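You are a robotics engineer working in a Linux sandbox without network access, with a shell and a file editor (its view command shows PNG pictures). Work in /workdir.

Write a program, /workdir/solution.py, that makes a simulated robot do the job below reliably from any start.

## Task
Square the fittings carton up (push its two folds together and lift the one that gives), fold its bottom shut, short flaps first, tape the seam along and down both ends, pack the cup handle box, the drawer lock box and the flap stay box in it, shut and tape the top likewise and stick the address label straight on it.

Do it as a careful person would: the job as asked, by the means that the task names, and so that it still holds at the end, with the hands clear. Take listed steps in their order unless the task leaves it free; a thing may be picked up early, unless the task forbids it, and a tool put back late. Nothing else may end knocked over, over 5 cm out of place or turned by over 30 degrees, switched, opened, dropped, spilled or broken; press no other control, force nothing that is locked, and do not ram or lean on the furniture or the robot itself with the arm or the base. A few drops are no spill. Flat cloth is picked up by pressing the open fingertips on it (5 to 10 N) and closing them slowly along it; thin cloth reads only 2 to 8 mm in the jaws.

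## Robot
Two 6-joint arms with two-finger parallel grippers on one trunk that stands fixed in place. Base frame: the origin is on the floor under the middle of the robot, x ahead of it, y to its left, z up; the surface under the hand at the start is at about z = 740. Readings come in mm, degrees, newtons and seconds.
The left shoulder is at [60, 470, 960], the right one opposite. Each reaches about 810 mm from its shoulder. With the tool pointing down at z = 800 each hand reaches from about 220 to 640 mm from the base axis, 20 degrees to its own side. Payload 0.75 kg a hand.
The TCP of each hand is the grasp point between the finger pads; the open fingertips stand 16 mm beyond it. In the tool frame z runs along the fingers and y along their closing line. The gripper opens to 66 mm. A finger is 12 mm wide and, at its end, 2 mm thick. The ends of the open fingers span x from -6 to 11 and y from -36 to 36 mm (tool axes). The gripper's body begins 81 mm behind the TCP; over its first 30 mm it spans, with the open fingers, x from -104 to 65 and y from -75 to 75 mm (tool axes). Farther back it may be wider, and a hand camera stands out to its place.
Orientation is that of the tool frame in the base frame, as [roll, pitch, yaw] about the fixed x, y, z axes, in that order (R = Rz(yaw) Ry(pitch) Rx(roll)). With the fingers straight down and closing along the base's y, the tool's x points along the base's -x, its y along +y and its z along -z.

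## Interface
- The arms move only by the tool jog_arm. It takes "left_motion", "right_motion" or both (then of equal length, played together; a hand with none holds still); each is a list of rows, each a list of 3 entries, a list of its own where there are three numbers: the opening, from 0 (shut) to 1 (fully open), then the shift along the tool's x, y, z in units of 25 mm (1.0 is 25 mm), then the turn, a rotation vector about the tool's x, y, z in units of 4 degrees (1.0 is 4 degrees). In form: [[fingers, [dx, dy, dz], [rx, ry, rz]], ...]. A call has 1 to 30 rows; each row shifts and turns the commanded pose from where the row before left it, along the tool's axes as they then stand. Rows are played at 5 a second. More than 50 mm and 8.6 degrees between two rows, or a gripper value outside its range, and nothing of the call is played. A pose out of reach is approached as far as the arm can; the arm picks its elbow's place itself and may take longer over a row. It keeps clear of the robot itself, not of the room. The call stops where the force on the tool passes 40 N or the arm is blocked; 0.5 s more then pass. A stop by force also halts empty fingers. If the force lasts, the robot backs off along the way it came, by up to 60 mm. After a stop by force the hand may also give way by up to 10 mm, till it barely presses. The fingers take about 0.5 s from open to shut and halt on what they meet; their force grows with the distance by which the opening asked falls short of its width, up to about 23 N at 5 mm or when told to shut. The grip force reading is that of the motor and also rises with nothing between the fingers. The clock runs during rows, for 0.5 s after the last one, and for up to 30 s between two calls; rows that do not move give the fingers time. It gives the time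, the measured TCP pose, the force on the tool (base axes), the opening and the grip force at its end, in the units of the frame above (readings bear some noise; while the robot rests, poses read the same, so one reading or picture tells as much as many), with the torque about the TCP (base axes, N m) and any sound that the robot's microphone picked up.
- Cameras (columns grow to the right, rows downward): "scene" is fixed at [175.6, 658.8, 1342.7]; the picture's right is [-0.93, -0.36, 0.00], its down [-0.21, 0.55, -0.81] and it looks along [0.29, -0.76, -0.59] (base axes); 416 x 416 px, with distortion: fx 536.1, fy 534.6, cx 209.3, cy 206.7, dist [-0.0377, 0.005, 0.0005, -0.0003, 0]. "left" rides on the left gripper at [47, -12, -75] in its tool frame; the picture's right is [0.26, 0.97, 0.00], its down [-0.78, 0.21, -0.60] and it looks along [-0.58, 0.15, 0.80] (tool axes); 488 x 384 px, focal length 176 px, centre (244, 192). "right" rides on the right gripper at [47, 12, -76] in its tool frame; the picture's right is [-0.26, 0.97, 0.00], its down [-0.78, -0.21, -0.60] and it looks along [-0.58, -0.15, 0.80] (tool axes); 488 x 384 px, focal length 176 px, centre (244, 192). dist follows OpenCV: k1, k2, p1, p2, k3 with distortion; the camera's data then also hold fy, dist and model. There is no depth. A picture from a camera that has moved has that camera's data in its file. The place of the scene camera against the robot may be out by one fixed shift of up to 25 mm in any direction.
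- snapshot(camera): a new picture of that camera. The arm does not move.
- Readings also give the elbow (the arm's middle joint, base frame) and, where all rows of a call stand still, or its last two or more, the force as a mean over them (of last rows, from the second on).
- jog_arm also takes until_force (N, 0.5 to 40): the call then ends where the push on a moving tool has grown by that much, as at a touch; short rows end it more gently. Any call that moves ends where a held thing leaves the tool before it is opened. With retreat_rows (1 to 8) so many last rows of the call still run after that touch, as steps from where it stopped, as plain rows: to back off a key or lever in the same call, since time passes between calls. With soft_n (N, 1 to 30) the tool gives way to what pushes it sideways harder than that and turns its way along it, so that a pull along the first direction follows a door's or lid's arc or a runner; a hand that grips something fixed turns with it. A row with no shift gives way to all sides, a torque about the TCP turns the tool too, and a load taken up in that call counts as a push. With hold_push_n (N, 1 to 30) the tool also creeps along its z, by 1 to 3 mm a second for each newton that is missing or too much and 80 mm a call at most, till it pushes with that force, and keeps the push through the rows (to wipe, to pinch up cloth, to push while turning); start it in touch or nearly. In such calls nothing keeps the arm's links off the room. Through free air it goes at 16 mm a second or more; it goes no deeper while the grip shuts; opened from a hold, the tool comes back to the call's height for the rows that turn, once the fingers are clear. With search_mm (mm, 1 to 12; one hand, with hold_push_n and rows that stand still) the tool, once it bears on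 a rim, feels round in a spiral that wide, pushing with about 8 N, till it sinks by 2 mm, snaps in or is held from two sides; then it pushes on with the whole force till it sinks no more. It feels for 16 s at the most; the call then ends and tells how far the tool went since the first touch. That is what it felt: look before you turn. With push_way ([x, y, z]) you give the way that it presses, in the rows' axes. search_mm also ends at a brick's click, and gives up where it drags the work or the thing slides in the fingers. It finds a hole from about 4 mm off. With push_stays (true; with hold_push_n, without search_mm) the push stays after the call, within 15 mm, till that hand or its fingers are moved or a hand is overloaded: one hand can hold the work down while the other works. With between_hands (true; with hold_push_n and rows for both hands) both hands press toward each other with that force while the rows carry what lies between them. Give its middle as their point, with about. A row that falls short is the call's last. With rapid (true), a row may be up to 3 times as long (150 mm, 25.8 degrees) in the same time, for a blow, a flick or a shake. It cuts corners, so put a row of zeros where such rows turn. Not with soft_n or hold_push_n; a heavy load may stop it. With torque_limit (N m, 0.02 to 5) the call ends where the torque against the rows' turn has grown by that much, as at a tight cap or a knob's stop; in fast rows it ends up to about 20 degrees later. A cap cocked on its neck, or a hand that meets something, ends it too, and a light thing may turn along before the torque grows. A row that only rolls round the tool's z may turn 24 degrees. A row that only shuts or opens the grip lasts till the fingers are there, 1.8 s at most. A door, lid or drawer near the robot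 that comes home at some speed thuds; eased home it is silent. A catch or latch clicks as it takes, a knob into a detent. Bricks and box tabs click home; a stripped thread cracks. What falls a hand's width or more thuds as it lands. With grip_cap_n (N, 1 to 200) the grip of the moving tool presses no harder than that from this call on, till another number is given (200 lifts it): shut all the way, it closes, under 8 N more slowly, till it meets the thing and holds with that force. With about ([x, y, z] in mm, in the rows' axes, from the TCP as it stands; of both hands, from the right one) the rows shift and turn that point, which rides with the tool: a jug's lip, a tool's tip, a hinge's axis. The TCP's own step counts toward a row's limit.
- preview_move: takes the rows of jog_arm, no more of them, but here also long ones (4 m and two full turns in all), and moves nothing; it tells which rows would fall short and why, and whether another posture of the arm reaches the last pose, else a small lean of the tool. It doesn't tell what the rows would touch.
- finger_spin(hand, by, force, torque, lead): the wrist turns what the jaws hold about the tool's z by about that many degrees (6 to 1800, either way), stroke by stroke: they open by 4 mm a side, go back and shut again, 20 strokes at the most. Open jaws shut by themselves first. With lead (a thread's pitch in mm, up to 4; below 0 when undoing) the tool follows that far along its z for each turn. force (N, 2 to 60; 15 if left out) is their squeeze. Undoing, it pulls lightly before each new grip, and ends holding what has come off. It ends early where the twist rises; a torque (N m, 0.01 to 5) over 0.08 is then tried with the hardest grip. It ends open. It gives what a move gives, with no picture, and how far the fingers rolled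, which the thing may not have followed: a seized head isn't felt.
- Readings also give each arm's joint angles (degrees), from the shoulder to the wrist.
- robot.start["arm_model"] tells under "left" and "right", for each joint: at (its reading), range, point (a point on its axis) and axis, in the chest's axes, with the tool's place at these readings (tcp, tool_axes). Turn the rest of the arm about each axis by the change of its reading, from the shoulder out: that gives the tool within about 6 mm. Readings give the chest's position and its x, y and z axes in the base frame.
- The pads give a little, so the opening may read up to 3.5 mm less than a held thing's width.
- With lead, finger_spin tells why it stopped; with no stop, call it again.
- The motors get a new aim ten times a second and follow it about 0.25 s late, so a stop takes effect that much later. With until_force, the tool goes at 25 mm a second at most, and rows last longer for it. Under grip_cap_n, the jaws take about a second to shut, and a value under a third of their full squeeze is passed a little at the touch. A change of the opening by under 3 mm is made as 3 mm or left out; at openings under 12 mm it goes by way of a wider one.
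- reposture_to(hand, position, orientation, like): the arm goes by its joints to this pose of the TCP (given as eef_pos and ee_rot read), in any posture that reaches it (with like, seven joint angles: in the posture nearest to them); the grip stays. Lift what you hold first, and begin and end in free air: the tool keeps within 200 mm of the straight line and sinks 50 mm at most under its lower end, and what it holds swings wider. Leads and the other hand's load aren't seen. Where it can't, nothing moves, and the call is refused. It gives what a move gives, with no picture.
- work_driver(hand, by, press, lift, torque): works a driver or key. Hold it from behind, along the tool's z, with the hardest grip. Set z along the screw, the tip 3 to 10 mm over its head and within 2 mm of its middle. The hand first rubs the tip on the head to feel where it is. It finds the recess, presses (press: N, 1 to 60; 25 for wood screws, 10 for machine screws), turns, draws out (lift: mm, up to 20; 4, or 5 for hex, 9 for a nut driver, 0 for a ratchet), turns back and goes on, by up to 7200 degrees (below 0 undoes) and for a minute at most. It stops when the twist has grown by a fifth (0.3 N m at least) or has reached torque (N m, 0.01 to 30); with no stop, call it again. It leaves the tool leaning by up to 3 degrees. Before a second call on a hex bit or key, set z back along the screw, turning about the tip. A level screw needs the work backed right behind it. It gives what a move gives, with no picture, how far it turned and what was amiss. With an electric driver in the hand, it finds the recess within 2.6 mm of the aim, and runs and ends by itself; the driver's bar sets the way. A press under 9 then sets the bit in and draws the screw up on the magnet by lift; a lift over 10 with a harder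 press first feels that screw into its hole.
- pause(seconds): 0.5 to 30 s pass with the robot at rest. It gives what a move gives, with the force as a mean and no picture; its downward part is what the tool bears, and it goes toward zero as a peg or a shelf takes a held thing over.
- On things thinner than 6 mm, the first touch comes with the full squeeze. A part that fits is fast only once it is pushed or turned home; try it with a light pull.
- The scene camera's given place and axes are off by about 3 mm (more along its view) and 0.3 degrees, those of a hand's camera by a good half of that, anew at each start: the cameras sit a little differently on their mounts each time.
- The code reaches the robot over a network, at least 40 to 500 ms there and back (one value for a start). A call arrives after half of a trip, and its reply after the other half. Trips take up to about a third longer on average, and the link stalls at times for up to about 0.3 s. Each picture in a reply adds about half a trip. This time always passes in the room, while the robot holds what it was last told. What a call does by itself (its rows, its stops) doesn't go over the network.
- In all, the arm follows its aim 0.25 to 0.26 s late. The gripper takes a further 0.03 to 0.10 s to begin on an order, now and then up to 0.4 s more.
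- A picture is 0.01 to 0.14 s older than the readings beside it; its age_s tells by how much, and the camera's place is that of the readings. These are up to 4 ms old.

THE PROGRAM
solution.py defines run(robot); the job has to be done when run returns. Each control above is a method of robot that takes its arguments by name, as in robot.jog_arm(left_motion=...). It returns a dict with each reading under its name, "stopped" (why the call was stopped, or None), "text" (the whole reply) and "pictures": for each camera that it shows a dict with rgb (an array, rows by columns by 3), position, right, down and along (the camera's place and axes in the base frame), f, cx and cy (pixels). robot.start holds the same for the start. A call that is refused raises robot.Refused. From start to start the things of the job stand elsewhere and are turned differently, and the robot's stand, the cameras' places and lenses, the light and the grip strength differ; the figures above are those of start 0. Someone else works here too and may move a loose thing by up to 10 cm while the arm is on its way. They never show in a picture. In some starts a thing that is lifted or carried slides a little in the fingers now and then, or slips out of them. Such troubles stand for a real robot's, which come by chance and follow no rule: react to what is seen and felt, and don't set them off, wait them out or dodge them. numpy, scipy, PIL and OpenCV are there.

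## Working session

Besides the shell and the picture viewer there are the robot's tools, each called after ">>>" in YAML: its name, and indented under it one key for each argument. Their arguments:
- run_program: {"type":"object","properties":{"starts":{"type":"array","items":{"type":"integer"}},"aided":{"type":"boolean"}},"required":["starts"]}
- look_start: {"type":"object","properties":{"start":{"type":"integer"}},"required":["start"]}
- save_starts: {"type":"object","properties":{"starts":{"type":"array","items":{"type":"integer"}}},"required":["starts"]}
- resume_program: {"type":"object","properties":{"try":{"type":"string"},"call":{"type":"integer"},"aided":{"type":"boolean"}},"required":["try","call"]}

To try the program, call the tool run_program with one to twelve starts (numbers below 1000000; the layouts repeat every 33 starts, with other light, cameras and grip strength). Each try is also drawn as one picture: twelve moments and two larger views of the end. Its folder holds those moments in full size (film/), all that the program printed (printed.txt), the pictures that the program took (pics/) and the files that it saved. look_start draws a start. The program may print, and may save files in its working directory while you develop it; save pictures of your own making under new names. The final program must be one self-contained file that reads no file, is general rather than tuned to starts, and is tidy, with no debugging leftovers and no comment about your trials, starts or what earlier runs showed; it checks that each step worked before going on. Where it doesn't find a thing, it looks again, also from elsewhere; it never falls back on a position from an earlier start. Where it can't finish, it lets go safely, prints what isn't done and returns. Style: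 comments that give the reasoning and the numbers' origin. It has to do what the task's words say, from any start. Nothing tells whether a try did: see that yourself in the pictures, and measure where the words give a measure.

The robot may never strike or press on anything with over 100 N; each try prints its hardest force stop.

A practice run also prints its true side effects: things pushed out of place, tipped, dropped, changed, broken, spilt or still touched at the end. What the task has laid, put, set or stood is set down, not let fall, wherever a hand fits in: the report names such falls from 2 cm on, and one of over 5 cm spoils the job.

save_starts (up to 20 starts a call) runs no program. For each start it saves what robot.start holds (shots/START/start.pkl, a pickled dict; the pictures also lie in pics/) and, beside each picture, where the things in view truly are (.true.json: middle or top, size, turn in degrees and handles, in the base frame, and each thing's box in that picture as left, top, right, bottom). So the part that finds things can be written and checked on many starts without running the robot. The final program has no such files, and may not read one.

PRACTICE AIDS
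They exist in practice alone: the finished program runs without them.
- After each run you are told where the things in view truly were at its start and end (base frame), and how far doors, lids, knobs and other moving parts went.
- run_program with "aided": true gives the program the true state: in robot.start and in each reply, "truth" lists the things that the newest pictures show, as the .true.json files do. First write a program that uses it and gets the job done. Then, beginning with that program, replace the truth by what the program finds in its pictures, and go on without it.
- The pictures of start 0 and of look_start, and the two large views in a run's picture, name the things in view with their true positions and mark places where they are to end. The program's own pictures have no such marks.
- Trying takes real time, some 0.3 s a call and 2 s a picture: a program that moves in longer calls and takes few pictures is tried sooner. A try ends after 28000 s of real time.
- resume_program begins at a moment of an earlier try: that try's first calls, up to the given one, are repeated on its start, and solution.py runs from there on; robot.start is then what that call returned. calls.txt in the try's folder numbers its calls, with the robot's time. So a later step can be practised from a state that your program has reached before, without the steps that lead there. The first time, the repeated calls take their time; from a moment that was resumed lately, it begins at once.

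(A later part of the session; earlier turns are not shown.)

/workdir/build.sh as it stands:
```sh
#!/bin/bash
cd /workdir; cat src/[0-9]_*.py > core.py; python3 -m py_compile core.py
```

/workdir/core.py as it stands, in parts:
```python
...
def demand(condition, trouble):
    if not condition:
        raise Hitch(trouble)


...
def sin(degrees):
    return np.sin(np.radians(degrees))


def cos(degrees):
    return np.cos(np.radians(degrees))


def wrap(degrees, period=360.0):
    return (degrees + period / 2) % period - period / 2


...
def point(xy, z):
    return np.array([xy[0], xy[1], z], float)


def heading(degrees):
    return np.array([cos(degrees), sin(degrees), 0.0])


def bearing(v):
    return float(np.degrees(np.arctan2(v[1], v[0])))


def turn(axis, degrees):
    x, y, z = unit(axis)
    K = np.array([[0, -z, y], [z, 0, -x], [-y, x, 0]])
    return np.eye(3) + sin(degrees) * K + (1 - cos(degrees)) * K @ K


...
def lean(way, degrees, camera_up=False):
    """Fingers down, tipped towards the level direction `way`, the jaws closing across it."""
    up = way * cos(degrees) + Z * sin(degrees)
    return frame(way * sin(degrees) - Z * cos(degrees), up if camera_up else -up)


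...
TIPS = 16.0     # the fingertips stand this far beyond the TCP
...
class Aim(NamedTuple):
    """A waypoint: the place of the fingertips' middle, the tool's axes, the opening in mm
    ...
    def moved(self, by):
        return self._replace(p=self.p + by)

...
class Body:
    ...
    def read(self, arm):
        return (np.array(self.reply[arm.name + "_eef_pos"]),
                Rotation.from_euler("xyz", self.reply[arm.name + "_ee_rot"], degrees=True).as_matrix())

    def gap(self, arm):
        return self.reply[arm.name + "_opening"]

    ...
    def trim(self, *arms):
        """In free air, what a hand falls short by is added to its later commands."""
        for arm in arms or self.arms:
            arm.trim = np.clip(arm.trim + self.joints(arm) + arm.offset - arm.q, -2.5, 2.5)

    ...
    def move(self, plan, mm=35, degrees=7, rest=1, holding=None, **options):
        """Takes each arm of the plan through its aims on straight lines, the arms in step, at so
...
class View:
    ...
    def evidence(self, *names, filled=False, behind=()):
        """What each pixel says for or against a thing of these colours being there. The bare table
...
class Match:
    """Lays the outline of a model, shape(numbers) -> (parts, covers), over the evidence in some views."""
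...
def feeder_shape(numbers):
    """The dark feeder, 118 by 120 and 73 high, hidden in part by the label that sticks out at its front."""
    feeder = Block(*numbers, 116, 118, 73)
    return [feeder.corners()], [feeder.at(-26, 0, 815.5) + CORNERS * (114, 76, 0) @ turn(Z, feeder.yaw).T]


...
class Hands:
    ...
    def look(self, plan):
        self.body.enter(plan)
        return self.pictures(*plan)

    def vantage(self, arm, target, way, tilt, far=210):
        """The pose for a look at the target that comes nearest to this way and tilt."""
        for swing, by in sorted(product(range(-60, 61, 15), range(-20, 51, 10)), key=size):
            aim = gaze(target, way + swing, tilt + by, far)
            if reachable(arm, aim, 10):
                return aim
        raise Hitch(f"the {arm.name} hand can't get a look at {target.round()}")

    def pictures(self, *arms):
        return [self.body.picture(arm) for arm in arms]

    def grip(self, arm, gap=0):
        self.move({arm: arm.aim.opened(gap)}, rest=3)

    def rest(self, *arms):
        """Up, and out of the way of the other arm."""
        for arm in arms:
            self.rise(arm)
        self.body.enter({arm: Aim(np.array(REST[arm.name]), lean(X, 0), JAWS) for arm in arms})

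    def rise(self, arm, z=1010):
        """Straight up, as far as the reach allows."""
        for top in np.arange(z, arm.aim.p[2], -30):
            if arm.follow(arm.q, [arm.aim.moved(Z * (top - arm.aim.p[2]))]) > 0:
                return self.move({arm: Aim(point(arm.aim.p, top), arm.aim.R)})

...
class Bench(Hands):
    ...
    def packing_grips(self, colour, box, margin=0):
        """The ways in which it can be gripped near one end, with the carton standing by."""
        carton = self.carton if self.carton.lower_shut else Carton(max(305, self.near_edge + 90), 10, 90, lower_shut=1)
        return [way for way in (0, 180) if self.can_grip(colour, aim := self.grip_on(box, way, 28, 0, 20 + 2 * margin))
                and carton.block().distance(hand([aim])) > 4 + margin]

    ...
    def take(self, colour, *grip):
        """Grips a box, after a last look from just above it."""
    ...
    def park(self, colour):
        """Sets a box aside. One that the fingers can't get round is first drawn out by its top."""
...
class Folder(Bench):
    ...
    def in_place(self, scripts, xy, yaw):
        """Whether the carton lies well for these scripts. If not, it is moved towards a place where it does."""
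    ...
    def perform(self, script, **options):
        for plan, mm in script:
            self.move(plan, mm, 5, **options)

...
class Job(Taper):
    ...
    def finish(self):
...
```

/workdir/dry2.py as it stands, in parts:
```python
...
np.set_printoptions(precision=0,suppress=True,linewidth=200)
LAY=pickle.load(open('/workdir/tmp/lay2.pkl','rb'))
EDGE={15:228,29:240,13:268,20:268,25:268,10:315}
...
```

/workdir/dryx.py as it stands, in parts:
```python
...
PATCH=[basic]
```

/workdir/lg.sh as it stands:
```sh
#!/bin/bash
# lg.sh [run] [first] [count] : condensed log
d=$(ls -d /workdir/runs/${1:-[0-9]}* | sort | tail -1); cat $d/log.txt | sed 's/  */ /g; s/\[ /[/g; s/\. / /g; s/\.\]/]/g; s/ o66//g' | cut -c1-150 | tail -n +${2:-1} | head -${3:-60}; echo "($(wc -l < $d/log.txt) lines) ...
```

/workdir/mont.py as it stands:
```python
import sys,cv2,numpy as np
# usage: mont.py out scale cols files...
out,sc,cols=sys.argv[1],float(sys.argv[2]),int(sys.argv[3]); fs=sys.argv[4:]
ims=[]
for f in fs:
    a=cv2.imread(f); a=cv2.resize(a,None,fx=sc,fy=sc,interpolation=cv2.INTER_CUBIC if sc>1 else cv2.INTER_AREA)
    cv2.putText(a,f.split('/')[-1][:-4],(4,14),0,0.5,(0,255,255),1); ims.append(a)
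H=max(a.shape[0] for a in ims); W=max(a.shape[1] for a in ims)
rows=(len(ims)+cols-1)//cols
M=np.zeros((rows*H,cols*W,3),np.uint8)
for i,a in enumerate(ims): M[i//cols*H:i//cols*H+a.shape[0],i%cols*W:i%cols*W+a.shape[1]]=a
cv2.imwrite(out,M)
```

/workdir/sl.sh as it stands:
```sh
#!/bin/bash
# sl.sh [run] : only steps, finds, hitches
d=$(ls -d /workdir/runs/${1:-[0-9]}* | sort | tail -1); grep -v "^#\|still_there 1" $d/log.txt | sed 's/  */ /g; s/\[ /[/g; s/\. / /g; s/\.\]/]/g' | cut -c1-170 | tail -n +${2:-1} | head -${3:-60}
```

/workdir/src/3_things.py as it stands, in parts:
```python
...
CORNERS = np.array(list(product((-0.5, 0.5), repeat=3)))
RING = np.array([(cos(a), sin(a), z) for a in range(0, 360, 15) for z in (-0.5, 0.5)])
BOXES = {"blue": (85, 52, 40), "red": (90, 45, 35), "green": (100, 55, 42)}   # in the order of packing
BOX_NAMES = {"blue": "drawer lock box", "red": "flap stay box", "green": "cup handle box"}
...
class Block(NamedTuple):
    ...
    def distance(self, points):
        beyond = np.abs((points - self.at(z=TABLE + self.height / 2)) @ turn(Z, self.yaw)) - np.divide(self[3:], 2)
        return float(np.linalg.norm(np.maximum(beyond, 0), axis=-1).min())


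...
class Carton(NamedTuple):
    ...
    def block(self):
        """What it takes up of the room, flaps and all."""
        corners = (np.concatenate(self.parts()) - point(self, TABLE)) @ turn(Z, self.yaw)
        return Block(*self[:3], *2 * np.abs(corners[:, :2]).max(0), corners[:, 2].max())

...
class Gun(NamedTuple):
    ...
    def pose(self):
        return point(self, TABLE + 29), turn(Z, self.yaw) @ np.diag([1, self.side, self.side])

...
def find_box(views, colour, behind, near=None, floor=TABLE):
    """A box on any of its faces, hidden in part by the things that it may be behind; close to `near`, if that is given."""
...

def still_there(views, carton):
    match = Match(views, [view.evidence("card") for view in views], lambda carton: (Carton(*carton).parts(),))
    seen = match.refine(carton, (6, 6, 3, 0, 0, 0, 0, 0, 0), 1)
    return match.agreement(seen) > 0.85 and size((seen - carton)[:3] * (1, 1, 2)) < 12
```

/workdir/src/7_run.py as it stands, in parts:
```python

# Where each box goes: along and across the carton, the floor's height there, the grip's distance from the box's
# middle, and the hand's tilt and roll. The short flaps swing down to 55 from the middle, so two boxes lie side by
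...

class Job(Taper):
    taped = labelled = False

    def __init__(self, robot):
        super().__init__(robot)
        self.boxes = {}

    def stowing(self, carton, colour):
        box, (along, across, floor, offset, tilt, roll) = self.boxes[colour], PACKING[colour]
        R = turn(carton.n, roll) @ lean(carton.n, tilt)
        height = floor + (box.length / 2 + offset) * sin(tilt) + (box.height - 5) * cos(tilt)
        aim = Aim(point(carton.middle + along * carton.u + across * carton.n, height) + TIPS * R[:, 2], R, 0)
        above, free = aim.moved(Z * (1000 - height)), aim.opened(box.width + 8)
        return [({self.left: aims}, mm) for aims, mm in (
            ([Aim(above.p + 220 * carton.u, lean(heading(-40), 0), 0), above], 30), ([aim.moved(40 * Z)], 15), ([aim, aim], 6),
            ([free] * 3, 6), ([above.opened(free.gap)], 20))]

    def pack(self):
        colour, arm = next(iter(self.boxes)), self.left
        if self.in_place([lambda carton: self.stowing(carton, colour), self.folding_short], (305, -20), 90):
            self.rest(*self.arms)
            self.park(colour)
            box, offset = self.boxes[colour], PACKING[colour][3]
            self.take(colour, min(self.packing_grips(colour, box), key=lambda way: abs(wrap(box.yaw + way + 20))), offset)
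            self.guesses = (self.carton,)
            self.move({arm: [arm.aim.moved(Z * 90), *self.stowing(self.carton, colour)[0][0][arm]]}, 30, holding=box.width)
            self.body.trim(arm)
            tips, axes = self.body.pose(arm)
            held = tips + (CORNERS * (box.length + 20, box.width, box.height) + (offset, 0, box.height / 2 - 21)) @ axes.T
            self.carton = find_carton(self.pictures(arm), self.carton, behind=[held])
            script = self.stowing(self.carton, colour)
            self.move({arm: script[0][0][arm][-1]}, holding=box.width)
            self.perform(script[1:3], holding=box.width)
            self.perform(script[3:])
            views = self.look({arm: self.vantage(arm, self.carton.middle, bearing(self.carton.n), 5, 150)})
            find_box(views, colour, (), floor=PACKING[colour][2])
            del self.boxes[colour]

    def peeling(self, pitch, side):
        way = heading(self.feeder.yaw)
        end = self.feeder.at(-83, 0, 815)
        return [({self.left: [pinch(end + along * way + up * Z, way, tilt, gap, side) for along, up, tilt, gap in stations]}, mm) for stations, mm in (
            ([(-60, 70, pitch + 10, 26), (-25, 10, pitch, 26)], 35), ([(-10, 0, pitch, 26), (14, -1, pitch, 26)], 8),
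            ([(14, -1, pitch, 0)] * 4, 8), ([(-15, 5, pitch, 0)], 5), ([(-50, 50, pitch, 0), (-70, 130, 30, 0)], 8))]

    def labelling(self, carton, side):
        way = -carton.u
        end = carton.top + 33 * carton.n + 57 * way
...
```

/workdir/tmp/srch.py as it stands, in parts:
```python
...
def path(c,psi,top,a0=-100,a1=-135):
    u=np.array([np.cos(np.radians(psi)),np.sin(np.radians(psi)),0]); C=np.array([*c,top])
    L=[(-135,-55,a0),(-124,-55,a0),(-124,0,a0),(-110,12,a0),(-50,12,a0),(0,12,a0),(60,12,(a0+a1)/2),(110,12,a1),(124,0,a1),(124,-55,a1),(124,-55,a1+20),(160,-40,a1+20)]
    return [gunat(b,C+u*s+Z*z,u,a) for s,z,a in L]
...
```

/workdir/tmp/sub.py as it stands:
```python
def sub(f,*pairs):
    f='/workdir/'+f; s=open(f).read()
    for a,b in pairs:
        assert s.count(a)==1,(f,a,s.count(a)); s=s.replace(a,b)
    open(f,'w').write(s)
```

```bash
cd /workdir && cat src/6_tape.py && sed -n 1,207p src/2_sight.py | grep -n "def \|class " 
```

```text
HANDLE = 24.0   # the gun's handle, between the jaws


class Taper(Folder):
    """The tape gun, in the right hand."""

    # Where the fingertips are on the gun, in its axes. The hand leans towards the head, so that the gun
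    # can hang from it; from a grip straight across the handle it would swing down and creep out.
    usual_grasp = grasp = np.array([41.0, 0, -18]), lean(X, 45, camera_up=True)

    def see_gun(self):
        arm, gun = self.right, self.gun
        views = self.look({arm: self.vantage(arm, point(gun, TABLE) + 70 * heading(gun.yaw), gun.yaw, 0, 230)})
        try:
            self.gun = find_gun(views, gun)
        except Hitch:
            self.gun = find_gun(self.sweep(arm))

    def shift_gun(self, goal):
        """Draws the gun over the table by its handle, unless it lies near enough to the goal."""
        def on(gun, up, gap):
            return Aim(point(gun, TABLE + 8 + up) + 35 * heading(gun.yaw), lean(heading(gun.yaw), 0), gap)

        arm = self.right
        for _ in range(4):
            self.see_gun()
            if size(np.subtract(self.gun, goal)[:2]) < 15 and abs(wrap(self.gun.yaw - goal.yaw)) < 8:
                return
            self.approach({arm: [on(self.gun, 130, JAWS), on(self.gun, 55, JAWS)]})
            self.gun = find_gun(self.pictures(arm), self.gun)
            self.move({arm: on(self.gun, 0, JAWS)}, 15)
            self.grip(arm)
            self.move({arm: on(goal, 1, 0)}, 12, 5, holding=HANDLE)
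            self.gun = goal
            self.grip(arm, JAWS)
            self.move({arm: on(goal, 120, JAWS)})
        raise Hitch("the tape gun won't lie where it should")

    def gun_at(self, p, R, gap=0):
        return Aim(p + R @ self.grasp[0], R @ self.grasp[1], gap)

    def roller_at(self, p, way, angle, push=np.zeros(3)):
        """The roller's middle at p, rolling along `way`; at -90 degrees the gun hangs straight down."""
        R = frame(np.cross(Z, way), way * cos(angle) + Z * sin(angle))
        aim = self.gun_at(p - R @ ROLLER, R)
        return aim._replace(push=push, at=p - aim.p)

    def raising(self, gun):
        """Up by the handle while the head stays on the table, then low over it and round towards the carton."""
        p, R = gun.pose()
        head = point(p + R[:, 0] * 248, TABLE)
        swing = [self.gun_at(head + Q @ (p - head) + Z * min(angle, 3) - R[:, 0] * max(1.5 * angle - 30, 0), Q @ R)
                 for angle in range(0, 61, 10) for Q in [turn(R[:, 1], angle)]]
        return swing, [swing[-1].moved(30 * Z - 20 * R[:, 0])] + [
            self.roller_at(np.array([x, y, z]), heading(way), angle)
            for x, y, z, way, angle in ((480, -540, 790.0, -30, -80), (440, -480, 800.0, 30, -90), (450, -400, 800.0, 90, -90))]

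    def reaching(self, gun):
        grip, way = self.gun_at(*gun.pose(), JAWS), heading(gun.yaw)
        return [Aim(grip.p + 110 * Z + 35 * way, lean(way, 20, camera_up=True), JAWS), grip.moved(35 * Z), grip]

    def gun_stand(self):
        """Where the gun can be picked up: with the handle nearer than 400 the leaning hand would touch the robot,
        and it is turned about its head as far as is needed to keep the wrist from passing through straight."""
        home = self.gun_home
        for by in range(0, 45, 5):
            x, y, _ = point(home, 0) + 200 * (heading(home.yaw) - heading(home.yaw + by))
            gun = Gun(max(x, 405), y, home.yaw + by)
            if reachable(self.right, self.reaching(gun) + self.raising(gun)[0][:5], 15):
                return gun
        raise Hitch("the tape gun can't be picked up")

    def take_gun(self):
        arm = self.right
        self.grasp = self.usual_grasp
        self.shift_gun(self.gun_stand())
        above, near, grip = self.reaching(self.gun)
        self.body.enter({arm: [above, near, grip, *sum(self.raising(self.gun), [])]})
        self.approach({arm: near}, mm=20)
        self.move({arm: grip}, 10, rest=2)
        self.grip(arm)
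        demand(abs(self.body.gap(arm) - HANDLE + 2) < 5, "the tape gun isn't in the jaws")
        (p, R), (tips, axes) = self.gun.pose(), self.body.pose(arm)
        self.grasp = (tips - p) @ R * (1, 0, 1), R.T @ grip.R
        swing, carry = self.raising(self.gun)
        self.move({arm: swing[1:]}, 15, 4, holding=HANDLE)
        arm.load = 3.5, (np.array([120, 15, 0]) - self.grasp[0]) @ self.grasp[1]   # its weight is mostly the roll's
        self.move({arm: carry}, 30, 6, holding=HANDLE)

    def check_grasp(self):
        self.grasp = find_grasp(*self.pictures(self.right), *self.body.pose(self.right), self.grasp)

    def lay_gun_down(self):
        arm = self.right
        self.check_grasp()
        swing, carry = self.raising(self.gun)
        self.move({arm: carry[::-1]}, 30, 6, holding=HANDLE)
        arm.load = 0.0, np.zeros(3)
        self.move({arm: swing[::-1]}, 15, 4, holding=HANDLE)
        self.grip(arm, JAWS)
        self.move({arm: self.reaching(self.gun)[1::-1]})

    def taping(self, carton):
        """The left hand holds the flaps shut, at first astride the seam and then beside it. The roller, 12 in radius,
        runs up one end wall, along the seam and down the other; the tape takes hold from about 5 N on. The gun leans
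        more and more ahead, so that the roller meets the far wall and the blade stays off the tape."""
        u, n, top = carton.u, carton.n, carton.top

        def astride(up, force=0):
            return Aim(top + 80 * u + up * Z, lean(-u, 40), JAWS, -force * Z)

        def beside(up, force=0, along=20, across=52):
            return Aim(top + along * u + across * n + up * Z, lean(heading(carton.yaw + 115), 55), 0, -force * Z)

        def roll(*stations):
            return {self.right: [self.roller_at(top + along * u + up * Z, u, angle, force * (u * cos(way) + Z * sin(way)))
                                 for along, up, angle, force, way in stations]}

        return [({self.left: [astride(65)]}, 35),
                (roll((-170, -58, -90, 0, 0), (-137, -58, -90, 0, 0)), 15),
                ({self.left: [astride(40, 5), astride(20, 12), astride(10, 12)]}, 8),
                (roll((-124, -58, -90, 0, 0), (-120, -58, -90, 8, 0)), 4),
                (roll((-120, -20, -90, 8, 0), (-120, -8, -90, 8, 0)), 8),
                # The push eases at the corner, or the roller would shoot over it and the blade cut.
                (roll((-122, -2, -90, 5, 0), (-124, 6, -90, 3, 0), (-123, 15, -90, 2, 0), (-117, 14, -90, 2, -45), (-112, 12, -90, 8, -90)), 4),
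                (roll((-20, 12, -90, 8, -90)), 10),
                ({self.left: [astride(10), astride(60), beside(90, 0, 100, 90), beside(25)]}, 30),
                ({self.left: [beside(4, 12)]}, 8),
                (roll((30, 12, -115, 8, -90), (80, 12, -145, 8, -90)), 16),
                (roll((100, 12, -145, 8, -90), (122, 10, -145, 6, -90), (124, -8, -145, 8, 180)), 5),
                (roll((124, -47, -145, 8, 180)), 5),
                # Tipping the gun back brings the blade onto the tape.
                (roll(*((124, -50, angle, 7, 180) for angle in (-136, -130, -124, -116))), 8),
                (roll((150, -50, -116, 0, 0), (160, 50, -100, 0, 0), (-170, 50, -90, 0, 0)), 30),
                ({self.left: [beside(4), beside(90, 0, 60, 100)]}, 30)]

    def run_tape(self, carton):
        """The gun gives in the jaws, so after each stretch the roller is fed in by as much as it has overshot."""
        arm, shift = self.right, np.zeros(3)
        self.check_grasp()
        script = self.taping(carton)
        self.approach({arm: script[1][0][arm][-1]})
        self.guesses = carton._replace(long_left=90, long_right=90), carton
        for plan, mm in script[2:]:
            if arm not in plan:
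                self.move(plan, mm, 4)
                continue
            first, last = plan[arm][0], plan[arm][-1]
            shift = shift * (Z if first.push[2] < -1 else 1)
            self.move({arm: [aim.moved(shift) for aim in plan[arm]]}, mm, 4, holding=HANDLE)
            for _ in range(4 * (size(last.push) > 7.5)):
                beyond = self.body.lag(arm) @ unit(last.push)
                if abs(beyond) < 1.5:
                    break
                shift = shift + beyond * unit(last.push)
                self.move({arm: last.moved(shift)}, 4, holding=HANDLE)

    def tape(self):
        if self.in_place([self.taping], (355, -115), 135):
            carton = self.carton
            self.rest(*self.arms)
            self.take_gun()
            script = self.taping(carton)
            self.approach(script[0][0])
            self.approach(script[1][0], holding=HANDLE)
            self.run_tape(carton)
            self.lay_gun_down()
            carton = self.see()
            self.taped = carton.long_left > 80 and min(tape_seen(self.views, carton)) > 0.8
10:class View:
13:    def __init__(self, picture, arm, body):
37:    def seat(self, offset, mount):
41:    def rays(self, pixels):
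45:    def pixels(self, points):
49:    def sample(self, layer, points):
53:    def outline(self, parts, covers=()):
61:    def tint(self, name):
67:    def evidence(self, *names, filled=False, behind=()):
79:    def darkness(self):
84:def level_grid(xs, ys, z):
88:def grown(mask, pixels):
92:def landmarks(view, tilt):
109:def calibrate(arms, views):
129:    def misses(x, sights, mark):
142:    def settle(x, sights, mark, scales):
165:class Match:
168:    def __init__(self, views, layers, shape):
171:    def score(self, numbers):
175:    def refine(self, guess, spread, rounds=2):
184:    def best(self, guesses, spread, tries=3):
189:    def agreement(self, numbers):
199:    def spots(self, height, width, count=3, xs=(150, 800), ys=(-850, 520)):
```

```bash
cd /workdir && sed -n 1,90p src/2_sight.py && sed -n 165,207p src/2_sight.py
```

```text
# ---------------------------------------------------------------- pictures

# Hue, its tolerance in degrees, and the saturation at a thing's edge: about half of its own.
TINTS = {"card": (32, 14, 0.17), "tape": (29, 10, 0.45), "red": (3, 12, 0.22),
         "green": (134, 24, 0.17), "blue": (220, 20, 0.17)}


class View:
    """A picture from a hand's camera, with the camera's true place."""

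    def __init__(self, picture, arm, body):
        self.rgb, self.arm, self.readings = np.asarray(picture["rgb"]), arm, body.joints(arm)
        U, _, V = np.linalg.svd(np.column_stack([picture["right"], picture["down"], picture["along"]]))
        self.p, self.R = self.given = np.array(picture["position"], float), U @ V
        self.f, self.centre = picture["f"], np.array([picture["cx"], picture["cy"]]) - 0.5
        # The hand's own fingers, wedges that widen from the tips, hide a part of the picture.
        (p, R), half = body.read(arm), body.gap(arm) / 2
        wedge = np.array([(x, half + y, z) for back, front, thick, z in ((-4, 9, 3, 17), (-11, 30, 30, -55), (-10, 20, 60, -80))
                          for x in (back, front) for y in (0, thick)])
        self.clear = grown(self.outline([p + wedge * (1, side, 1) @ R.T for side in (1, -1)]), 2) == 0
        self.p, self.R = self.seat(arm.offset, arm.mount)
        # Table and walls are nearly white and fill most of the picture: they give the colour cast.
        lit = self.rgb[::3, ::3].reshape(-1, 3).astype(np.float32)
        casts = np.log(lit[(lit.max(1) < 250) & (lit.min(1) > 70)])
        casts -= casts.mean(1, keepdims=True)
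        for reach in (0.12, 0.06, 0.04):
            near = casts[np.abs(casts - arm.cast).max(1) < reach]
            if len(near) > 1500:
                arm.cast = np.median(near, 0)
        balanced = cv2.GaussianBlur(self.rgb / np.exp(arm.cast) / 255, (0, 0), 0.6).astype(np.float32)
        self.hue, saturation, value = cv2.split(cv2.cvtColor(balanced, cv2.COLOR_RGB2HSV))
        self.light = value / np.percentile(value, 85)
        self.saturation = saturation * self.light / (self.light + 0.08)   # the dark is too noisy to have a colour

    def seat(self, offset, mount):
        p, R = corrected(self.arm, self.readings, offset, *self.given)
        return p + R @ mount[:3], R @ rotation(mount[3:])

    def rays(self, pixels):
        """Lines of sight in the camera's axes."""
        return np.column_stack([(pixels - self.centre) / self.f, np.ones(len(pixels))])

    def pixels(self, points):
        seen = (points - self.p) @ self.R
        return seen[..., :2] / np.maximum(seen[..., 2:], 4) * self.f + self.centre

    def sample(self, layer, points):
        """A layer's values at a grid of points; nought where the camera doesn't see them."""
        return cv2.remap((layer * self.clear).astype(np.float32), self.pixels(points).astype(np.float32), None, cv2.INTER_LINEAR)

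    def outline(self, parts, covers=()):
        """The pixels that show one of these convex parts and none of the covers."""
        canvas = np.zeros(self.rgb.shape[:2], np.uint8)
        for value, bodies in ((1, parts), (0, covers)):
            for corners in bodies:
                cv2.fillConvexPoly(canvas, cv2.convexHull((self.pixels(corners) * 16).astype(np.int32)), value, shift=4)
        return canvas

    def tint(self, name):
        """From -1 to 1: whether a pixel has this colour."""
        hue, tolerance, edge = TINTS[name]
        fitting = np.clip(2 - 1.5 * np.abs(wrap(self.hue - hue)) / tolerance, 0, 1)
        return np.clip((self.saturation * fitting - edge) / 0.08, -1, 1)

    def evidence(self, *names, filled=False, behind=()):
        """What each pixel says for or against a thing of these colours being there. The bare table
        speaks against it; dark or otherwise coloured things hardly do, for they may stand in front."""
        votes, clear = np.max([self.tint(name) for name in names], 0), self.clear & (grown(self.outline(behind), 3) == 0)
        if filled:   # a box is a coloured frame round white print
            solid = np.zeros(votes.shape, np.uint8)
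            for contour in cv2.findContours(grown((votes > 0) & clear, 2), cv2.RETR_EXTERNAL, cv2.CHAIN_APPROX_SIMPLE)[0]:
                cv2.fillConvexPoly(solid, cv2.convexHull(contour), 1)
            votes[grown(1 - solid, 3) == 0] = 1
        bare = (self.light > 0.42) & (self.saturation < 0.3)
        return (np.where((votes < 0) & ~bare, 0.15 * votes, votes) * clear).astype(np.float32)

    def darkness(self):
        votes = np.clip((0.5 - cv2.medianBlur(self.light, 5)) / 0.15, -1, 1)
        return (np.where(self.saturation < 0.3, votes, -0.15) * self.clear).astype(np.float32)


def level_grid(xs, ys, z):
    return np.stack(np.meshgrid(np.arange(*xs, 5.0), np.arange(*ys, 5.0), [z]), -1)[:, :, 0]


def grown(mask, pixels):
    return cv2.dilate(mask.astype(np.uint8), np.ones((2 * pixels + 1,) * 2, np.uint8))

class Match:
    """Lays the outline of a model, shape(numbers) -> (parts, covers), over the evidence in some views."""

    def __init__(self, views, layers, shape):
        self.views, self.layers, self.shape = views, layers, shape

    def score(self, numbers):
        model = self.shape(numbers)
        return sum(float(np.vdot(layer, view.outline(*model))) for view, layer in zip(self.views, self.layers))

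    def refine(self, guess, spread, rounds=2):
        """Climbs from the guess. Numbers with no spread stay; those that the views leave open keep near the guess."""
        guess, free = np.array(guess, float), np.diag(spread)[np.nonzero(spread)]
        x = np.zeros(len(free))
        for reach in (1, 0.4, 0.2)[:rounds]:
            x = minimize(lambda x: x @ x - self.score(guess + x @ free), x, method="Nelder-Mead",
                         options=dict(initial_simplex=x + reach * np.vstack([0 * x, np.eye(len(x))]), xatol=0.03, fatol=3)).x
        return guess + x @ free

    def best(self, guesses, spread, tries=3):
        """Refines the most promising of the guesses and gives the best outcome."""
        rough = [self.refine(guess, spread, 1) for guess in sorted(guesses, key=self.score)[-tries:]]
        return self.refine(max(rough, key=self.score), np.divide(spread, 2))

    def agreement(self, numbers):
        """From 0 to 1: the pixels that agree, against those that disagree within or close round the outline."""
        agree, disagree = 0, 150
        for view, layer in zip(self.views, self.layers):
            inside = view.outline(*self.shape(numbers))
            rim = grown(inside, 6) - inside
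            agree += np.sum(layer * inside > 0.5)
            disagree += np.sum(layer * inside < -0.5) + np.sum(layer * rim > 0.5)
        return agree / (agree + disagree)

    def spots(self, height, width, count=3, xs=(150, 800), ys=(-850, 520)):
        """The places on the table where most of the views show the thing's colour."""
        grid = level_grid(xs, ys, TABLE + height)
        votes = sum(view.sample(np.maximum(layer, -0.5), grid) for view, layer in zip(self.views, self.layers))
        votes, found = cv2.GaussianBlur(np.maximum(votes, 0), (0, 0), width / 20), []
        for _ in range(count):
            found.append(grid.reshape(-1, 3)[votes.argmax(), :2])
            votes[np.linalg.norm(grid[..., :2] - found[-1], axis=-1) < width] = -1
        return found
```

```bash
cd /workdir && cat > tmp/e1.py <<'EOF'
import sys; sys.path.insert(0,'/workdir/tmp')
from sub import sub
s=open('/workdir/src/7_run.py').read()
a=s.index('# Where each box goes'); b=s.index('class Job')
s=s[:a]+'''# The short flaps swing down to 55 from the carton's middle, so two boxes lie side by side within that, and the
# third on top of them. For each: how far along the carton it is lowered and where it is then pushed to, how far
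# across it the grip is, the height of what it rests on, the grip's distance from the box's middle, and the hand's
# tilt, which lifts its housing over the long flap.
PACKING = {"red": (24, 24, 36, 747, 28, 20), "blue": (-31, -22, 36, 747, 28, 20), "green": (0, 0, 12, 786, 10, 0)}


'''+s[b:]
a=s.index('    def stowing'); b=s.index('    def peeling')
s=s[:a]+'''    def stowing(self, carton, colour):
        box, (first, last, across, floor, offset, tilt) = self.boxes[colour], PACKING[colour]
        height = floor + (box.length / 2 + offset) * sin(tilt) + (box.height - 5) * cos(tilt)

        def at(along, up=0, gap=0):   # rolled so that the fingers' rail stays between the short flaps
            R = turn(carton.n, (along - last) / 3) @ lean(carton.n, tilt)
            return Aim(point(carton.middle + along * carton.u + across * carton.n, height + up) + TIPS * R[:, 2], R, gap)

        above = at(first, 1000 - height)
        return [({self.left: aims}, mm) for aims, mm in (
            ([Aim(above.p + 220 * carton.u, lean(heading(-40), 0), 0), above], 30), ([at(first, 40)], 15),
            ([at(first, 2), at(last), at(last)], 5), ([at(last, 0, box.width + 8)] * 3, 6), ([at(last, 1000 - height, box.width + 8)], 20))]

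    def pack(self):
        colour, arm = next(iter(self.boxes)), self.left
        if self.in_place([lambda carton: self.stowing(carton, colour), self.folding_short], (305, -20), 90):
            self.rest(*self.arms)
            self.park(colour)
            box, offset, script = self.boxes[colour], PACKING[colour][4], self.stowing(self.carton, colour)
            self.take(colour, min(self.packing_grips(colour, box), key=lambda way: abs(wrap(box.yaw + way + 20))), offset)
            grip, self.guesses = arm.aim, (self.carton,)
            try:
                self.move({arm: [grip.moved(Z * 90), *script[0][0][arm]]}, 30, holding=box.width)
                self.body.trim(arm)
                tips, axes = self.body.pose(arm)
                held = tips + (CORNERS * (box.length + 20, box.width, box.height) + (offset, 0, box.height / 2 - 21)) @ axes.T
                demand(still_there(self.pictures(arm), self.carton, [held]), "the carton has been moved")
                self.perform(script[1:3], holding=box.width)
                self.perform(script[3:])
            finally:
                if self.body.gap(arm) > 30 and not arm.aim.gap:
                    self.put_back(grip, script[0][0][arm][0])
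                elif self.inside(colour):
                    del self.boxes[colour]

    def put_back(self, grip, by_way_of):
        self.rise(self.left, 1000)
        self.move({self.left: [by_way_of, grip.moved(Z * 90), grip.moved(Z * 15)]}, 25)
        self.move({self.left: grip}, 5)

    def inside(self, colour):
        """Whether the box is to be seen in the carton."""
        carton, arm = self.carton, self.left
        self.rise(arm, 1000)
        views = self.look({arm: self.vantage(arm, carton.middle, bearing(carton.n), 5, 150)})
        with suppress(Hitch):
            box = find_box(views, colour, self.screen, floor=PACKING[colour][3])
            return carton.block().distance(box.at()) == 0
        return False

'''+s[b:]
open('/workdir/src/7_run.py','w').write(s)
sub('src/3_things.py',('BOXES = {"blue": (85, 52, 40), "red": (90, 45, 35), "green"','BOXES = {"red": (90, 45, 35), "blue": (85, 52, 40), "green"'),
('''def still_there(views, carton):
    match = Match(views, [view.evidence("card") for view in views]''','''def still_there(views, carton, behind=()):
    match = Match(views, [view.evidence("card", behind=behind) for view in views]'''))
EOF
python3 tmp/e1.py && ./build.sh && cat dryx.py | head -60; python3 dry2.py 30 2>&1 | tail -8
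```

```text
def basic(core,J):
    core.find_grasp=lambda v,t,a,g:g
    core.tape_seen=lambda *a:(1,1,1)
PATCH=[basic]
Traceback (most recent call last):
  File "/workdir/dry2.py", line 110, in <module>
    try: J.prepare(); J.finish()
                      ~~~~~~~~^^
  File "/workdir/core.py", line 1740, in finish
    raise Hitch("too many steps have gone wrong")
core.Hitch: too many steps have gone wrong
30 CRASH {'t': 2430, 'calls': 929, 'pics': 355, 'rep': 9} cpu 14
```

```bash
cd /workdir && sed -n 48,125p dry2.py | cut -c1-220
```

```text
    for leg,row in rows:
        for a,(aim,q) in row.items():
            if np.abs(q-a.q).max()>40: note(f'{a.name} joint jump @{a.q} {q}')
            a.aim,a.q=aim,q
        check(FREE[0])
    STAT['t']+=len(rows)*0.2+0.9; STAT['calls']+=1
def call(s,name,**k):
    a=s.left if k['hand']=='left' else s.right; q1=np.delete(k['like'],2); q0=a.q.copy(); aim=a.aim
    for b in s.arms: b.moving=b is a
    if V: print('      repost',a.name,q0,'->',q1)
    for t in np.linspace(0,1,15):
        q=q0+(q1-q0)*t; a.aim=Aim(*a.chain(q)[:2],aim.gap); a.q=q
        r=a.room; a.room=lambda q:99; check(True); del a.room
    a.aim,a.q=aim,q0; s.reply=dict(s.reply,stopped=None); STAT['t']+=3; STAT['calls']+=1; STAT['rep']=STAT.get('rep',0)+1
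_enter=Body.enter
def enter(s,*a,**k):
    FREE[0]=True
    try: return _enter(s,*a,**k)
    finally: FREE[0]=False
def picture(s,arm): STAT['pics']+=1; STAT['t']+=0.4
Body.play=play; Body.call=call; Body.enter=enter; Body.picture=picture; Body.trim=lambda s,*a:None
_pose=Body.pose
Body.gap=lambda s,a:a.aim.gap+(10 if HIGH==a.name and J.carton.lower_shut else 0) if STEP[0]=='fold_short_flaps' else a.aim.gap
import os; HIGH=os.environ.get('HIGH')
def bear(s,plan,force):
    if plan: s.move(plan)
    return dict.fromkeys(plan,0.)
Hands.bear=bear
Body.pose=lambda s,a:(a.aim.p,a.aim.R) if a.aim else _pose(s,a)
_stock=Body.take_stock
Body.take_stock=lambda s,*a:None if s.left.aim else _stock(s)
_reck=Body.reckon
Body.reckon=lambda s,a:None if a.aim else _reck(s,a)
_demand=demand
def dem(c,t):
    if not any(x in t for x in('jaws','left the fingers')): _demand(c,t)
core.demand=dem
core.calibrate=lambda *a:300
core.find_table=lambda v:WORLD.edge
core.find_feeder=lambda *a,**k:WORLD.feeder
core.find_box=lambda v,c,f,near=None,**k:near or J.boxes.get(c) or WORLD.boxes[c]
core.find_gun=lambda v,near=None:near or WORLD.gun
core.find_flat_carton=lambda v:WORLD.carton
core.find_carton=lambda v,*e,**k:e[0]
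core.still_there=lambda *a:True
for extra in getattr(sys.modules.get('dryx') or __import__('dryx'),'PATCH'): extra(core,lambda:J)
def wrapstep(name):
    f=getattr(Job,name)
    def g(s,*a,**k):
        old=STEP[0]; STEP[0]=name
        if name in('park','take'): s.busy=a[0]
        if V: print('  ',name,*a,np.array(getattr(s,'carton',())),f"t{STAT['t']:.0f}")
        try: return f(s,*a,**k)
        finally: STEP[0]=old if name in('park','take','see') else name
    g.__name__=name; setattr(Job,name,g)
for n in 'park take square roll true_up fold_short_flaps fold_long_flaps tape pack label put_gun_back'.split(): wrapstep(n)
_wd=Job.withdraw
def wd(s): raise SystemExit
Job.withdraw=wd
if __name__=='__main__':
  for k in [int(a) for a in sys.argv[1:] if a!='-v'] or range(33):
    WORLD=world(k); NOTES.clear(); STAT.update(t=0,calls=0,pics=0,rep=0); t0=time.time(); J=Job(Fake()); ok='ok'
    try: J.prepare(); J.finish()
    except SystemExit: ok='FAILED'
    except Exception: ok='CRASH'; traceback.print_exc()
    print(k,ok,{a:round(b) for a,b in STAT.items()},f'cpu {time.time()-t0:.0f}')
    for n in NOTES: print(n[1])
```

```bash
cd /workdir && cat >> dryx.py <<'EOF'
def inside(core,J):
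    f=core.Job.inside
    core.Job.inside=lambda s,c:[f(s,c),True][1]
PATCH.append(inside)
EOF
python3 dry2.py 30 2>&1 | tail -8; cat > solution.py <<'EOF'
import sys; sys.path.insert(0,'/workdir')
import dev, core, numpy as np
def go(j):
    j.screen=np.concatenate(core.feeder_shape(j.feeder[:3]))
    j.boxes={c:j.boxes[c] for c in core.BOXES}
    j.finish()
def run(robot): dev.run(robot,resume=('072',362),then=go,maxh=0,stop=('tape',))
EOF
```

```text
30 ok {'t': 911, 'calls': 331, 'pics': 122, 'rep': 11} cpu 7
```

>>> resume_program:
  try: "072_start30"
  call: 362
  aided: true

```text
start 30: the program ran to its end; ended at 743 s after 82 calls; force stops 0; side effects: none; picture: runs/077_start30/film.png
truly, at the start (base frame, mm): fittings carton middle [380.0, -155.0, 742.0], turned -90.0 degrees; cup handle box middle [278.0, 141.0, 761.0], turned -115.0 degrees; fittings carton inside top [335.0, -155.0, 818.0], turned -90.0 degrees; drawer lock box middle [369.0, 248.0, 760.0], turned -100.0 degrees; flap stay box middle [473.0, 21.0, 757.0], turned 179.0 degrees; address label middle [505.0, 140.0, 815.0], turned -90.0 degrees; fittings carton left bottom flap middle [295.0, -120.0, 748.0], turned to 0.0 degrees (shut 90.0, open 0.0); fittings carton left wall middle [380.0, -120.0, 748.0], turned to 2.0 degrees (shut 90.0, open 0.0); fittings carton front bottom flap middle [291.0, -155.0, 742.0], turned to 0.0 degrees (shut 90.0, open 0.0); fittings carton left top flap middle [465.0, -120.0, 748.0], turned to 0.0 degrees (shut 90.0, open 0.0); fittings carton front top flap middle [469.0, -155.0, 742.0], turned to 0.0 degrees (shut 90.0, open 0.0); fittings carton back bottom flap middle [291.0, -305.0, 751.0], turned to 0.0 degrees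 (shut 90.0, open 0.0); fittings carton back wall middle [380.0, -305.0, 751.0], turned to 178.0 degrees (shut 90.0, open 0.0); label feeder middle [531.0, 140.0, 777.0], turned -90.0 degrees; fittings carton right bottom flap middle [295.0, -340.0, 744.0], turned to -0.0 degrees (shut 90.0, open 0.0); fittings carton right wall middle [380.0, -340.0, 744.0], turned to 2.0 degrees (shut 90.0, open 0.0)
truly, at the end (base frame, mm): fittings carton middle [387.0, -11.0, 792.0], turned -91.0 degrees; cup handle box middle [310.0, -5.0, 805.0], turned 179.0 degrees; address label middle [505.0, 140.0, 815.0], turned -90.0 degrees; fittings carton left top flap middle [313.0, 67.0, 860.0], turned to 56.4 degrees (shut 90.0, open 0.0); fittings carton right top flap middle [308.0, -86.0, 841.0], turned to 87.1 degrees (shut 90.0, open 0.0); fittings carton back top flap middle [234.0, -15.0, 881.0], turned to -0.2 degrees (shut 90.0, open 0.0); fittings carton front top flap middle [387.0, -11.0, 881.0], turned to 0.4 degrees (shut 90.0, open 0.0); fittings carton right wall middle [309.0, -124.0, 792.0], turned to 87.5 degrees (shut 90.0, open 0.0); fittings carton left wall middle [312.0, 99.0, 792.0], turned to 87.5 degrees (shut 90.0, open 0.0); fittings carton back wall middle [234.0, -15.0, 792.0], turned to 92.5 degrees (shut 90.0, open 0.0); fittings carton right bottom flap middle [308.0, -86.0, 745.0], turned to 89.7 degrees (shut 90.0, open 0.0); fittings carton left bottom flap middle [313.0, 61.0, 745.0], turned to 89.7 degrees (shut 90.0, open 0.0); fittings carton back bottom flap middle [272.0, -15.0, 742.0], turned to 90.0 degrees (shut 90.0, open 0.0); label feeder middle [531.0, 140.0, 777.0], turned -90.0 degrees
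truly, parts that move: fittings carton left bottom flap turns from 90 (shut) to 0 (open) degrees: 0 at the start, 0 to 89.9 on the way, 89.7 at the end; fittings carton left wall turns from 90 (shut) to 0 (open) degrees: 2 at the start, 2 to 87.5 on the way, 87.5 at the end; fittings carton front bottom flap turns from 90 (shut) to 0 (open) degrees: 0 at the start, 0 to 90.2 on the way, 90.1 at the end; fittings carton left top flap turns from 90 (shut) to 0 (open) degrees: 0 at the start, 0 to 100.6 on the way, 56.4 at the end; fittings carton front top flap turns from 90 (shut) to 0 (open) degrees: 0 at the start, 0 to 0.4 on the way, 0.4 at the end; fittings carton back bottom flap turns from 90 (shut) to 0 (open) degrees: 0 at the start, 0 to 90.1 on the way, 90 at the end; fittings carton back wall turns from 90 (shut) to 0 (open) degrees: 178 at the start, 92.5 to 178 on the way, 92.5 at the end; fittings carton right bottom flap turns from 90 (shut) to 0 (open) degrees: -0 at the start, -0 to 89.9 on the way, 89.7 at the end
fold long flaps: there is no room to work on the carton
```

```bash
cd /workdir && ./sl.sh 077; ./lg.sh 077 | grep -c . ; tail -22 runs/077_start30/log.txt | cut -c1-150; ls runs/077_start30/my | tr '\n' ' '
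```

```text
== CP 362 t599
 find_carton [305.6 -5.1 88.4 90 0 0 0 0 1 ] agree 0.98 backB=90 backW=92 frontB=90 leftB=90 leftW=88 rightB=90 rightW=88
== STEP pack
 find_box [485 275.9 180.6 90 45 35 ] agree 0.95 red true [484.0, 277.0, 757.0] 1.0 0
 find_box [484.7 275.6 180.7 90 45 35 ] agree 0.98 red true [484.0, 277.0, 757.0] 1.0 0
 find_box [325.5 15.2 179.2 90 45 35 ] agree 0.94 red true [324.0, 18.0, 764.0] -1.0 6
== CP 384 t635
 find_carton [305.4 -4.9 88.5 90 0 0 0 0 1 ] agree 0.96 backB=90 backW=92 frontB=90 leftB=90 leftW=88 rightB=90 rightW=88
== STEP pack
 find_box [370.8 247.2 80.5 85 52 40 ] agree 0.94 blue true [369.0, 248.0, 760.0] -100.0 0
 find_box [369.9 247.4 79.9 85 52 40 ] agree 0.98 blue true [369.0, 248.0, 760.0] -100.0 0
 find_box [325.6 -30.1 -1.1 85 52 40 ] agree 0.94 blue true [324.0, -30.0, 766.0] -1.0 5
== CP 406 t674
 find_carton [305.3 -5.1 88.3 90 0 0 0 0 1 ] agree 0.92 backB=90 backW=92 frontB=90 leftB=90 leftT=2 leftW=88 rightB=90 rightW=88
== STEP pack
 find_box [275.6 230.1 91.3 100 55 42 ] agree 0.92 green true [273.0, 231.0, 761.0] -90.0 0
 find_box [274.4 230.1 90.2 100 55 42 ] agree 0.98 green true [273.0, 231.0, 761.0] -90.0 0
 find_box [307.1 1.2 179.7 100 55 42 ] agree 0.96 green true [307.0, 1.0, 805.0] 179.0 4
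== CP 429 t717
 find_carton [305.8 -5.1 88.7 90 0 0 0 0 1 ] agree 0.90 backB=90 backW=92 leftB=90 leftT=2 leftW=88 rightB=90 rightW=88
== STEP fold_short_flaps
== CP 441 t739
 find_carton [309.6 -10 88.5 90 88 0 0 0 1 ] agree 0.92 backB=90 backW=92 leftB=90 leftT=56 leftW=88 rightB=90 rightT=87 rightW=88
== STEP fold_long_flaps
== HITCH Hitch('there is no room to work on the carton')
== stopped
61
#426 t714 l [317  -5 984] e[2 2 3] F[-2  6 -2] o64
#427 t715 l [ 317   -5 1000] e[3 1 3] F[-3  5 -2] o64
#428 t717 l [312  -5 944] e[1 4 1] F[ 3 -5  0] o64
   find_box [307.1   1.2 179.7 100.   55.   42. ] agree 0.96 green true [307.0, 1.0, 805.0] 179.0 4
== CP 429  t717
#430 t721 l [ 309  115 1023] e[-2  6 -2] F[ 2 -2  0] o64 | r [ 302 -125 1023] e[-2 -1 -2] F[-2 -3 -1] o66
   find_carton [305.8  -5.1  88.7  90.    0.    0.    0.    0.    1. ] agree 0.90 backB=90 backW=92 leftB=90 leftT=2 leftW=88 rightB=90 rightW=88
== STEP fold_short_flaps
#433 t725 l [310 181 941] e[-4  6 -2] F[-3  2  0] o55 | r [ 302 -192  941] e[-3 -2 -3] F[-1 -2  0] o56
#434 t727 l [309 161 886] e[-2  7 -2] F[1 0 2] o55 | r [ 302 -172  886] e[-1 -1 -1] F[0 0 2] o56
   still_there 1.0 agree 0.91 [ 1.4 -2.6  1.2]
#437 t728 l [309 142 881] e[ 2 -1  2] F[-2  1  1] o55 | r [ 303 -153  881] e[-1  0 -1] F[-2 -2  0] o56
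#438 t731 l [308  95 841] e[ 2 -4  4] F[-1  0  5] o56 | r [ 304 -105  841] e[-2  4  1] F[-3  0  4] o56
#439 t733 l [308  94 806] e[ 4 -7 24] F[-6 11 30] o54 | r [ 304 -104  806] e[0 2 2] F[1 2 4] o56
#440 t735 l [308 101 806] e[  4 -13  26] F[ 0 -2 15] o35 | r [ 303 -111  806] e[ 1 -3 -1] F[ 2  2 -1] o15
#441 t739 l [309 121 940] e[1 0 3] F[ 2 -3  0] o56 | r [ 303 -131  940] e[-1  0 -1] F[2 3 0] o56
== CP 441  t739
#442 t742 l [ 308  115 1023] e[-1  1  4] F[ 0  0 -2] o66 | r [ 303 -125 1023] e[-1 -1 -1] F[-1  1 -2] o66
   find_carton [309.6 -10.   88.5  90.   88.    0.    0.    0.    1. ] agree 0.92 backB=90 backW=92 leftB=90 leftT=56 leftW=88 rightB=90 rightT=87 rig
== STEP fold_long_flaps
== HITCH Hitch('there is no room to work on the carton')
== stopped
364_left.png 365_right.png 368_left.png 371_left.png 377_left.png 384_left.png 386_left.png 387_right.png 390_left.png 393_left.png 399_left.png 406_left.png 408_left.png 409_right.png 412_left.png 415_left.png 422_left.png 429_left.png 431_left.png 432_right.png 435_left.png 436_right.png 443_left.png 444_right.png ov_365_find_carton.jpg ov_368_find_box.jpg ov_371_find_box.jpg ov_377_still_there.jpg ov_384_find_box.jpg ov_387_find_carton.jpg ov_390_find_box.jpg ov_393_find_box.jpg ov_399_still_there.jpg ov_406_find_box.jpg ov_409_find_carton.jpg ov_412_find_box.jpg ov_415_find_box.jpg ov_422_still_there.jpg ov_429_find_box.jpg ov_432_find_carton.jpg ov_436_still_there.jpg ov_444_find_carton.jpg 
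```

```bash
cd /workdir && grep -A9 "^#37[5-6]\|^#39[7]\|^#42[0]" runs/077_start30/log.txt | sed 's/  */ /g' | cut -c1-110 | head -36; python3 mont.py tmp/a.png 0.8 3 runs/077_start30/my/{406_left,422_left,429_left}.png
```

```text
#375 t618 l [513 276 754] e[-1 -1 1] F[0 0 4] o44
#376 t622 l [348 18 985] e[0 2 3] F[-2 5 -2] o44
 still_there 1.0 agree 0.97 [-3.3 -3. 4.1]
#378 t626 l [348 18 825] e[ 0 -1 1] F[-1 -1 0] o44
#379 t628 l [348 18 785] e[ 0 -1 1] F[-1 0 3] o44
#380 t630 l [348 18 785] e[ 0 0 -1] F[0 0 1] o53
#381 t633 l [348 18 985] e[2 0 2] F[ 0 -1 -2] o53
#382 t634 l [ 348 18 1000] e[1 0 2] F[ 1 0 -2] o53
#383 t635 l [312 -5 944] e[1 3 2] F[-2 4 -1] o66
 find_box [325.5 15.2 179.2 90. 45. 35. ] agree 0.94 red true [324.0, 18.0, 764.0] -1.0 6
== CP 384 t635
--
#397 t656 l [365 220 759] e[ 0 1 -2] F[1 0 4] o52
#398 t661 l [346 -38 985] e[-1 -1 -5] F[-1 6 -4] o52
 still_there 1.0 agree 0.96 [ 1. -2.3 1.2]
#400 t664 l [346 -38 829] e[0 4 0] F[0 0 0] o52
#401 t667 l [346 -28 789] e[-1 1 3] F[-2 2 1] o52
#402 t668 l [346 -28 789] e[0 4 1] F[-1 2 1] o60
#403 t671 l [346 -28 985] e[3 3 3] F[-2 5 -2] o60
#404 t672 l [ 346 -28 1000] e[3 3 3] F[-2 4 -2] o60
#405 t674 l [312 -5 944] e[2 4 1] F[ 2 -6 1] o66
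 find_box [325.6 -30.1 -1.1 85. 52. 40. ] agree 0.94 blue true [324.0, -30.0, 766.0] -1.0 5
```

View /workdir/tmp/a.png

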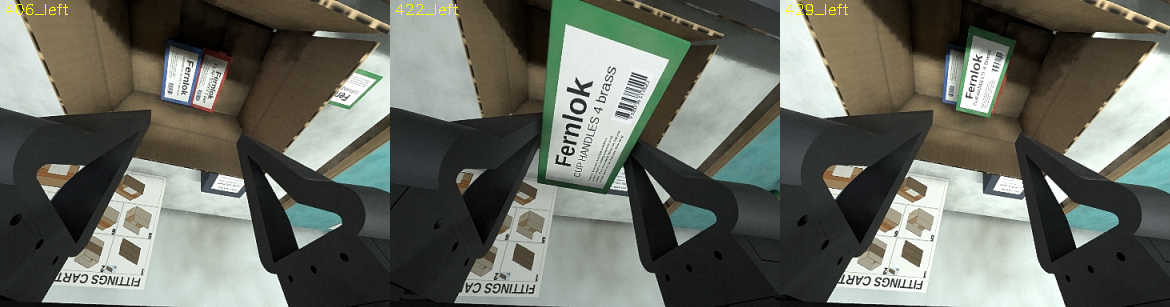

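```bash
cd /workdir && cat tmp/off.py | head -50; grep -A6 "^#42[1]" runs/077_start30/log.txt | sed 's/  */ /g' | cut -c1-110
```

```text
"""offline helpers"""
import sys; sys.path.insert(0,'/workdir')
import dev, core, numpy as np, cv2, time, pickle, glob, json
from core import *
class Stub:
    def __init__(s,start): s.start=start
def replay(run,upto=10**9):
    """body, list of (n,view,truth)"""
    L=dev.load(run); b=Body(Stub(L[0][3])); out=[]; T={}
    for n,name,k,r in L:
        if n>upto: break
        for t in r.get('truth') or []: T[t['name']]=t
        if 'left_eef_pos' in r: b.reply=r
        for cam,pic in (r.get('pictures') or {}).items():
            if cam!='scene':
                a=b.left if cam=='left' else b.right
                v=View(pic,a,b); v.n=n; v.truth=dict(T); v.fresh={t['name']:t for t in r.get('truth') or []}; out.append(v)
    return b,out
def mont(ims,name,cols=4,sc=1):
    ims=[cv2.resize(a,None,fx=sc,fy=sc,interpolation=cv2.INTER_AREA if sc<1 else cv2.INTER_CUBIC) for a in ims]
    ims=[np.dstack([a]*3) if a.ndim==2 else a for a in ims]
    H=max(a.shape[0] for a in ims); W=max(a.shape[1] for a in ims); M=np.zeros(((len(ims)+cols-1)//cols*H,cols*W,3),np.uint8)
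    for i,a in enumerate(ims): M[i//cols*H:i//cols*H+a.shape[0],i%cols*W:i%cols*W+a.shape[1]]=a
    cv2.imwrite('/workdir/tmp/'+name+'.png',M[:,:,::-1])
def views(run,cp=None,cprun=None):
    """views of a run by call number, with the calibration of a checkpoint"""
    fs=sorted(glob.glob(f'/workdir/runs/{cprun or run}*/cp/{cp or "*"}.pkl')); job=pickle.load(open(fs[0],'rb')); b=job.body; out={}; T={}
    for n,name,k,r in dev.load(run):
        for t in r.get('truth') or []: T[t['name']]=t
        if 'left_eef_pos' in r: b.reply=r
        if name=='snapshot':
            cam=k['camera']
            if cam!='scene':
                v=View(r['pictures'][cam],b.left if cam=='left' else b.right,b); v.truth=dict(T); out[n]=v
    return job,out
def over(v,parts,covers=(),col=(0,255,0),a=None):
    a=v.rgb.copy() if a is None else a; cv2.drawContours(a,cv2.findContours(v.outline(parts,covers),cv2.RETR_LIST,cv2.CHAIN_APPROX_NONE)[0],-1,col,1); return a
def lay(l): return ((np.clip(l,-1,1)+1)*127).astype(np.uint8)
#421 t704 l [317 -5 984] e[-3 -1 -4] F[-3 6 -4] o55
 still_there 1.0 agree 0.96 [-2.9 -3.2 3.7]
#423 t707 l [317 -5 847] e[ 0 3 -1] F[ 0 -1 -1] o55
#424 t710 l [317 -5 807] e[0 4 0] F[ 0 0 -1] o55
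#425 t712 l [317 -5 807] e[0 5 0] F[-1 1 0] o64
#426 t714 l [317 -5 984] e[2 2 3] F[-2 6 -2] o64
#427 t715 l [ 317 -5 1000] e[3 1 3] F[-3 5 -2] o64
```

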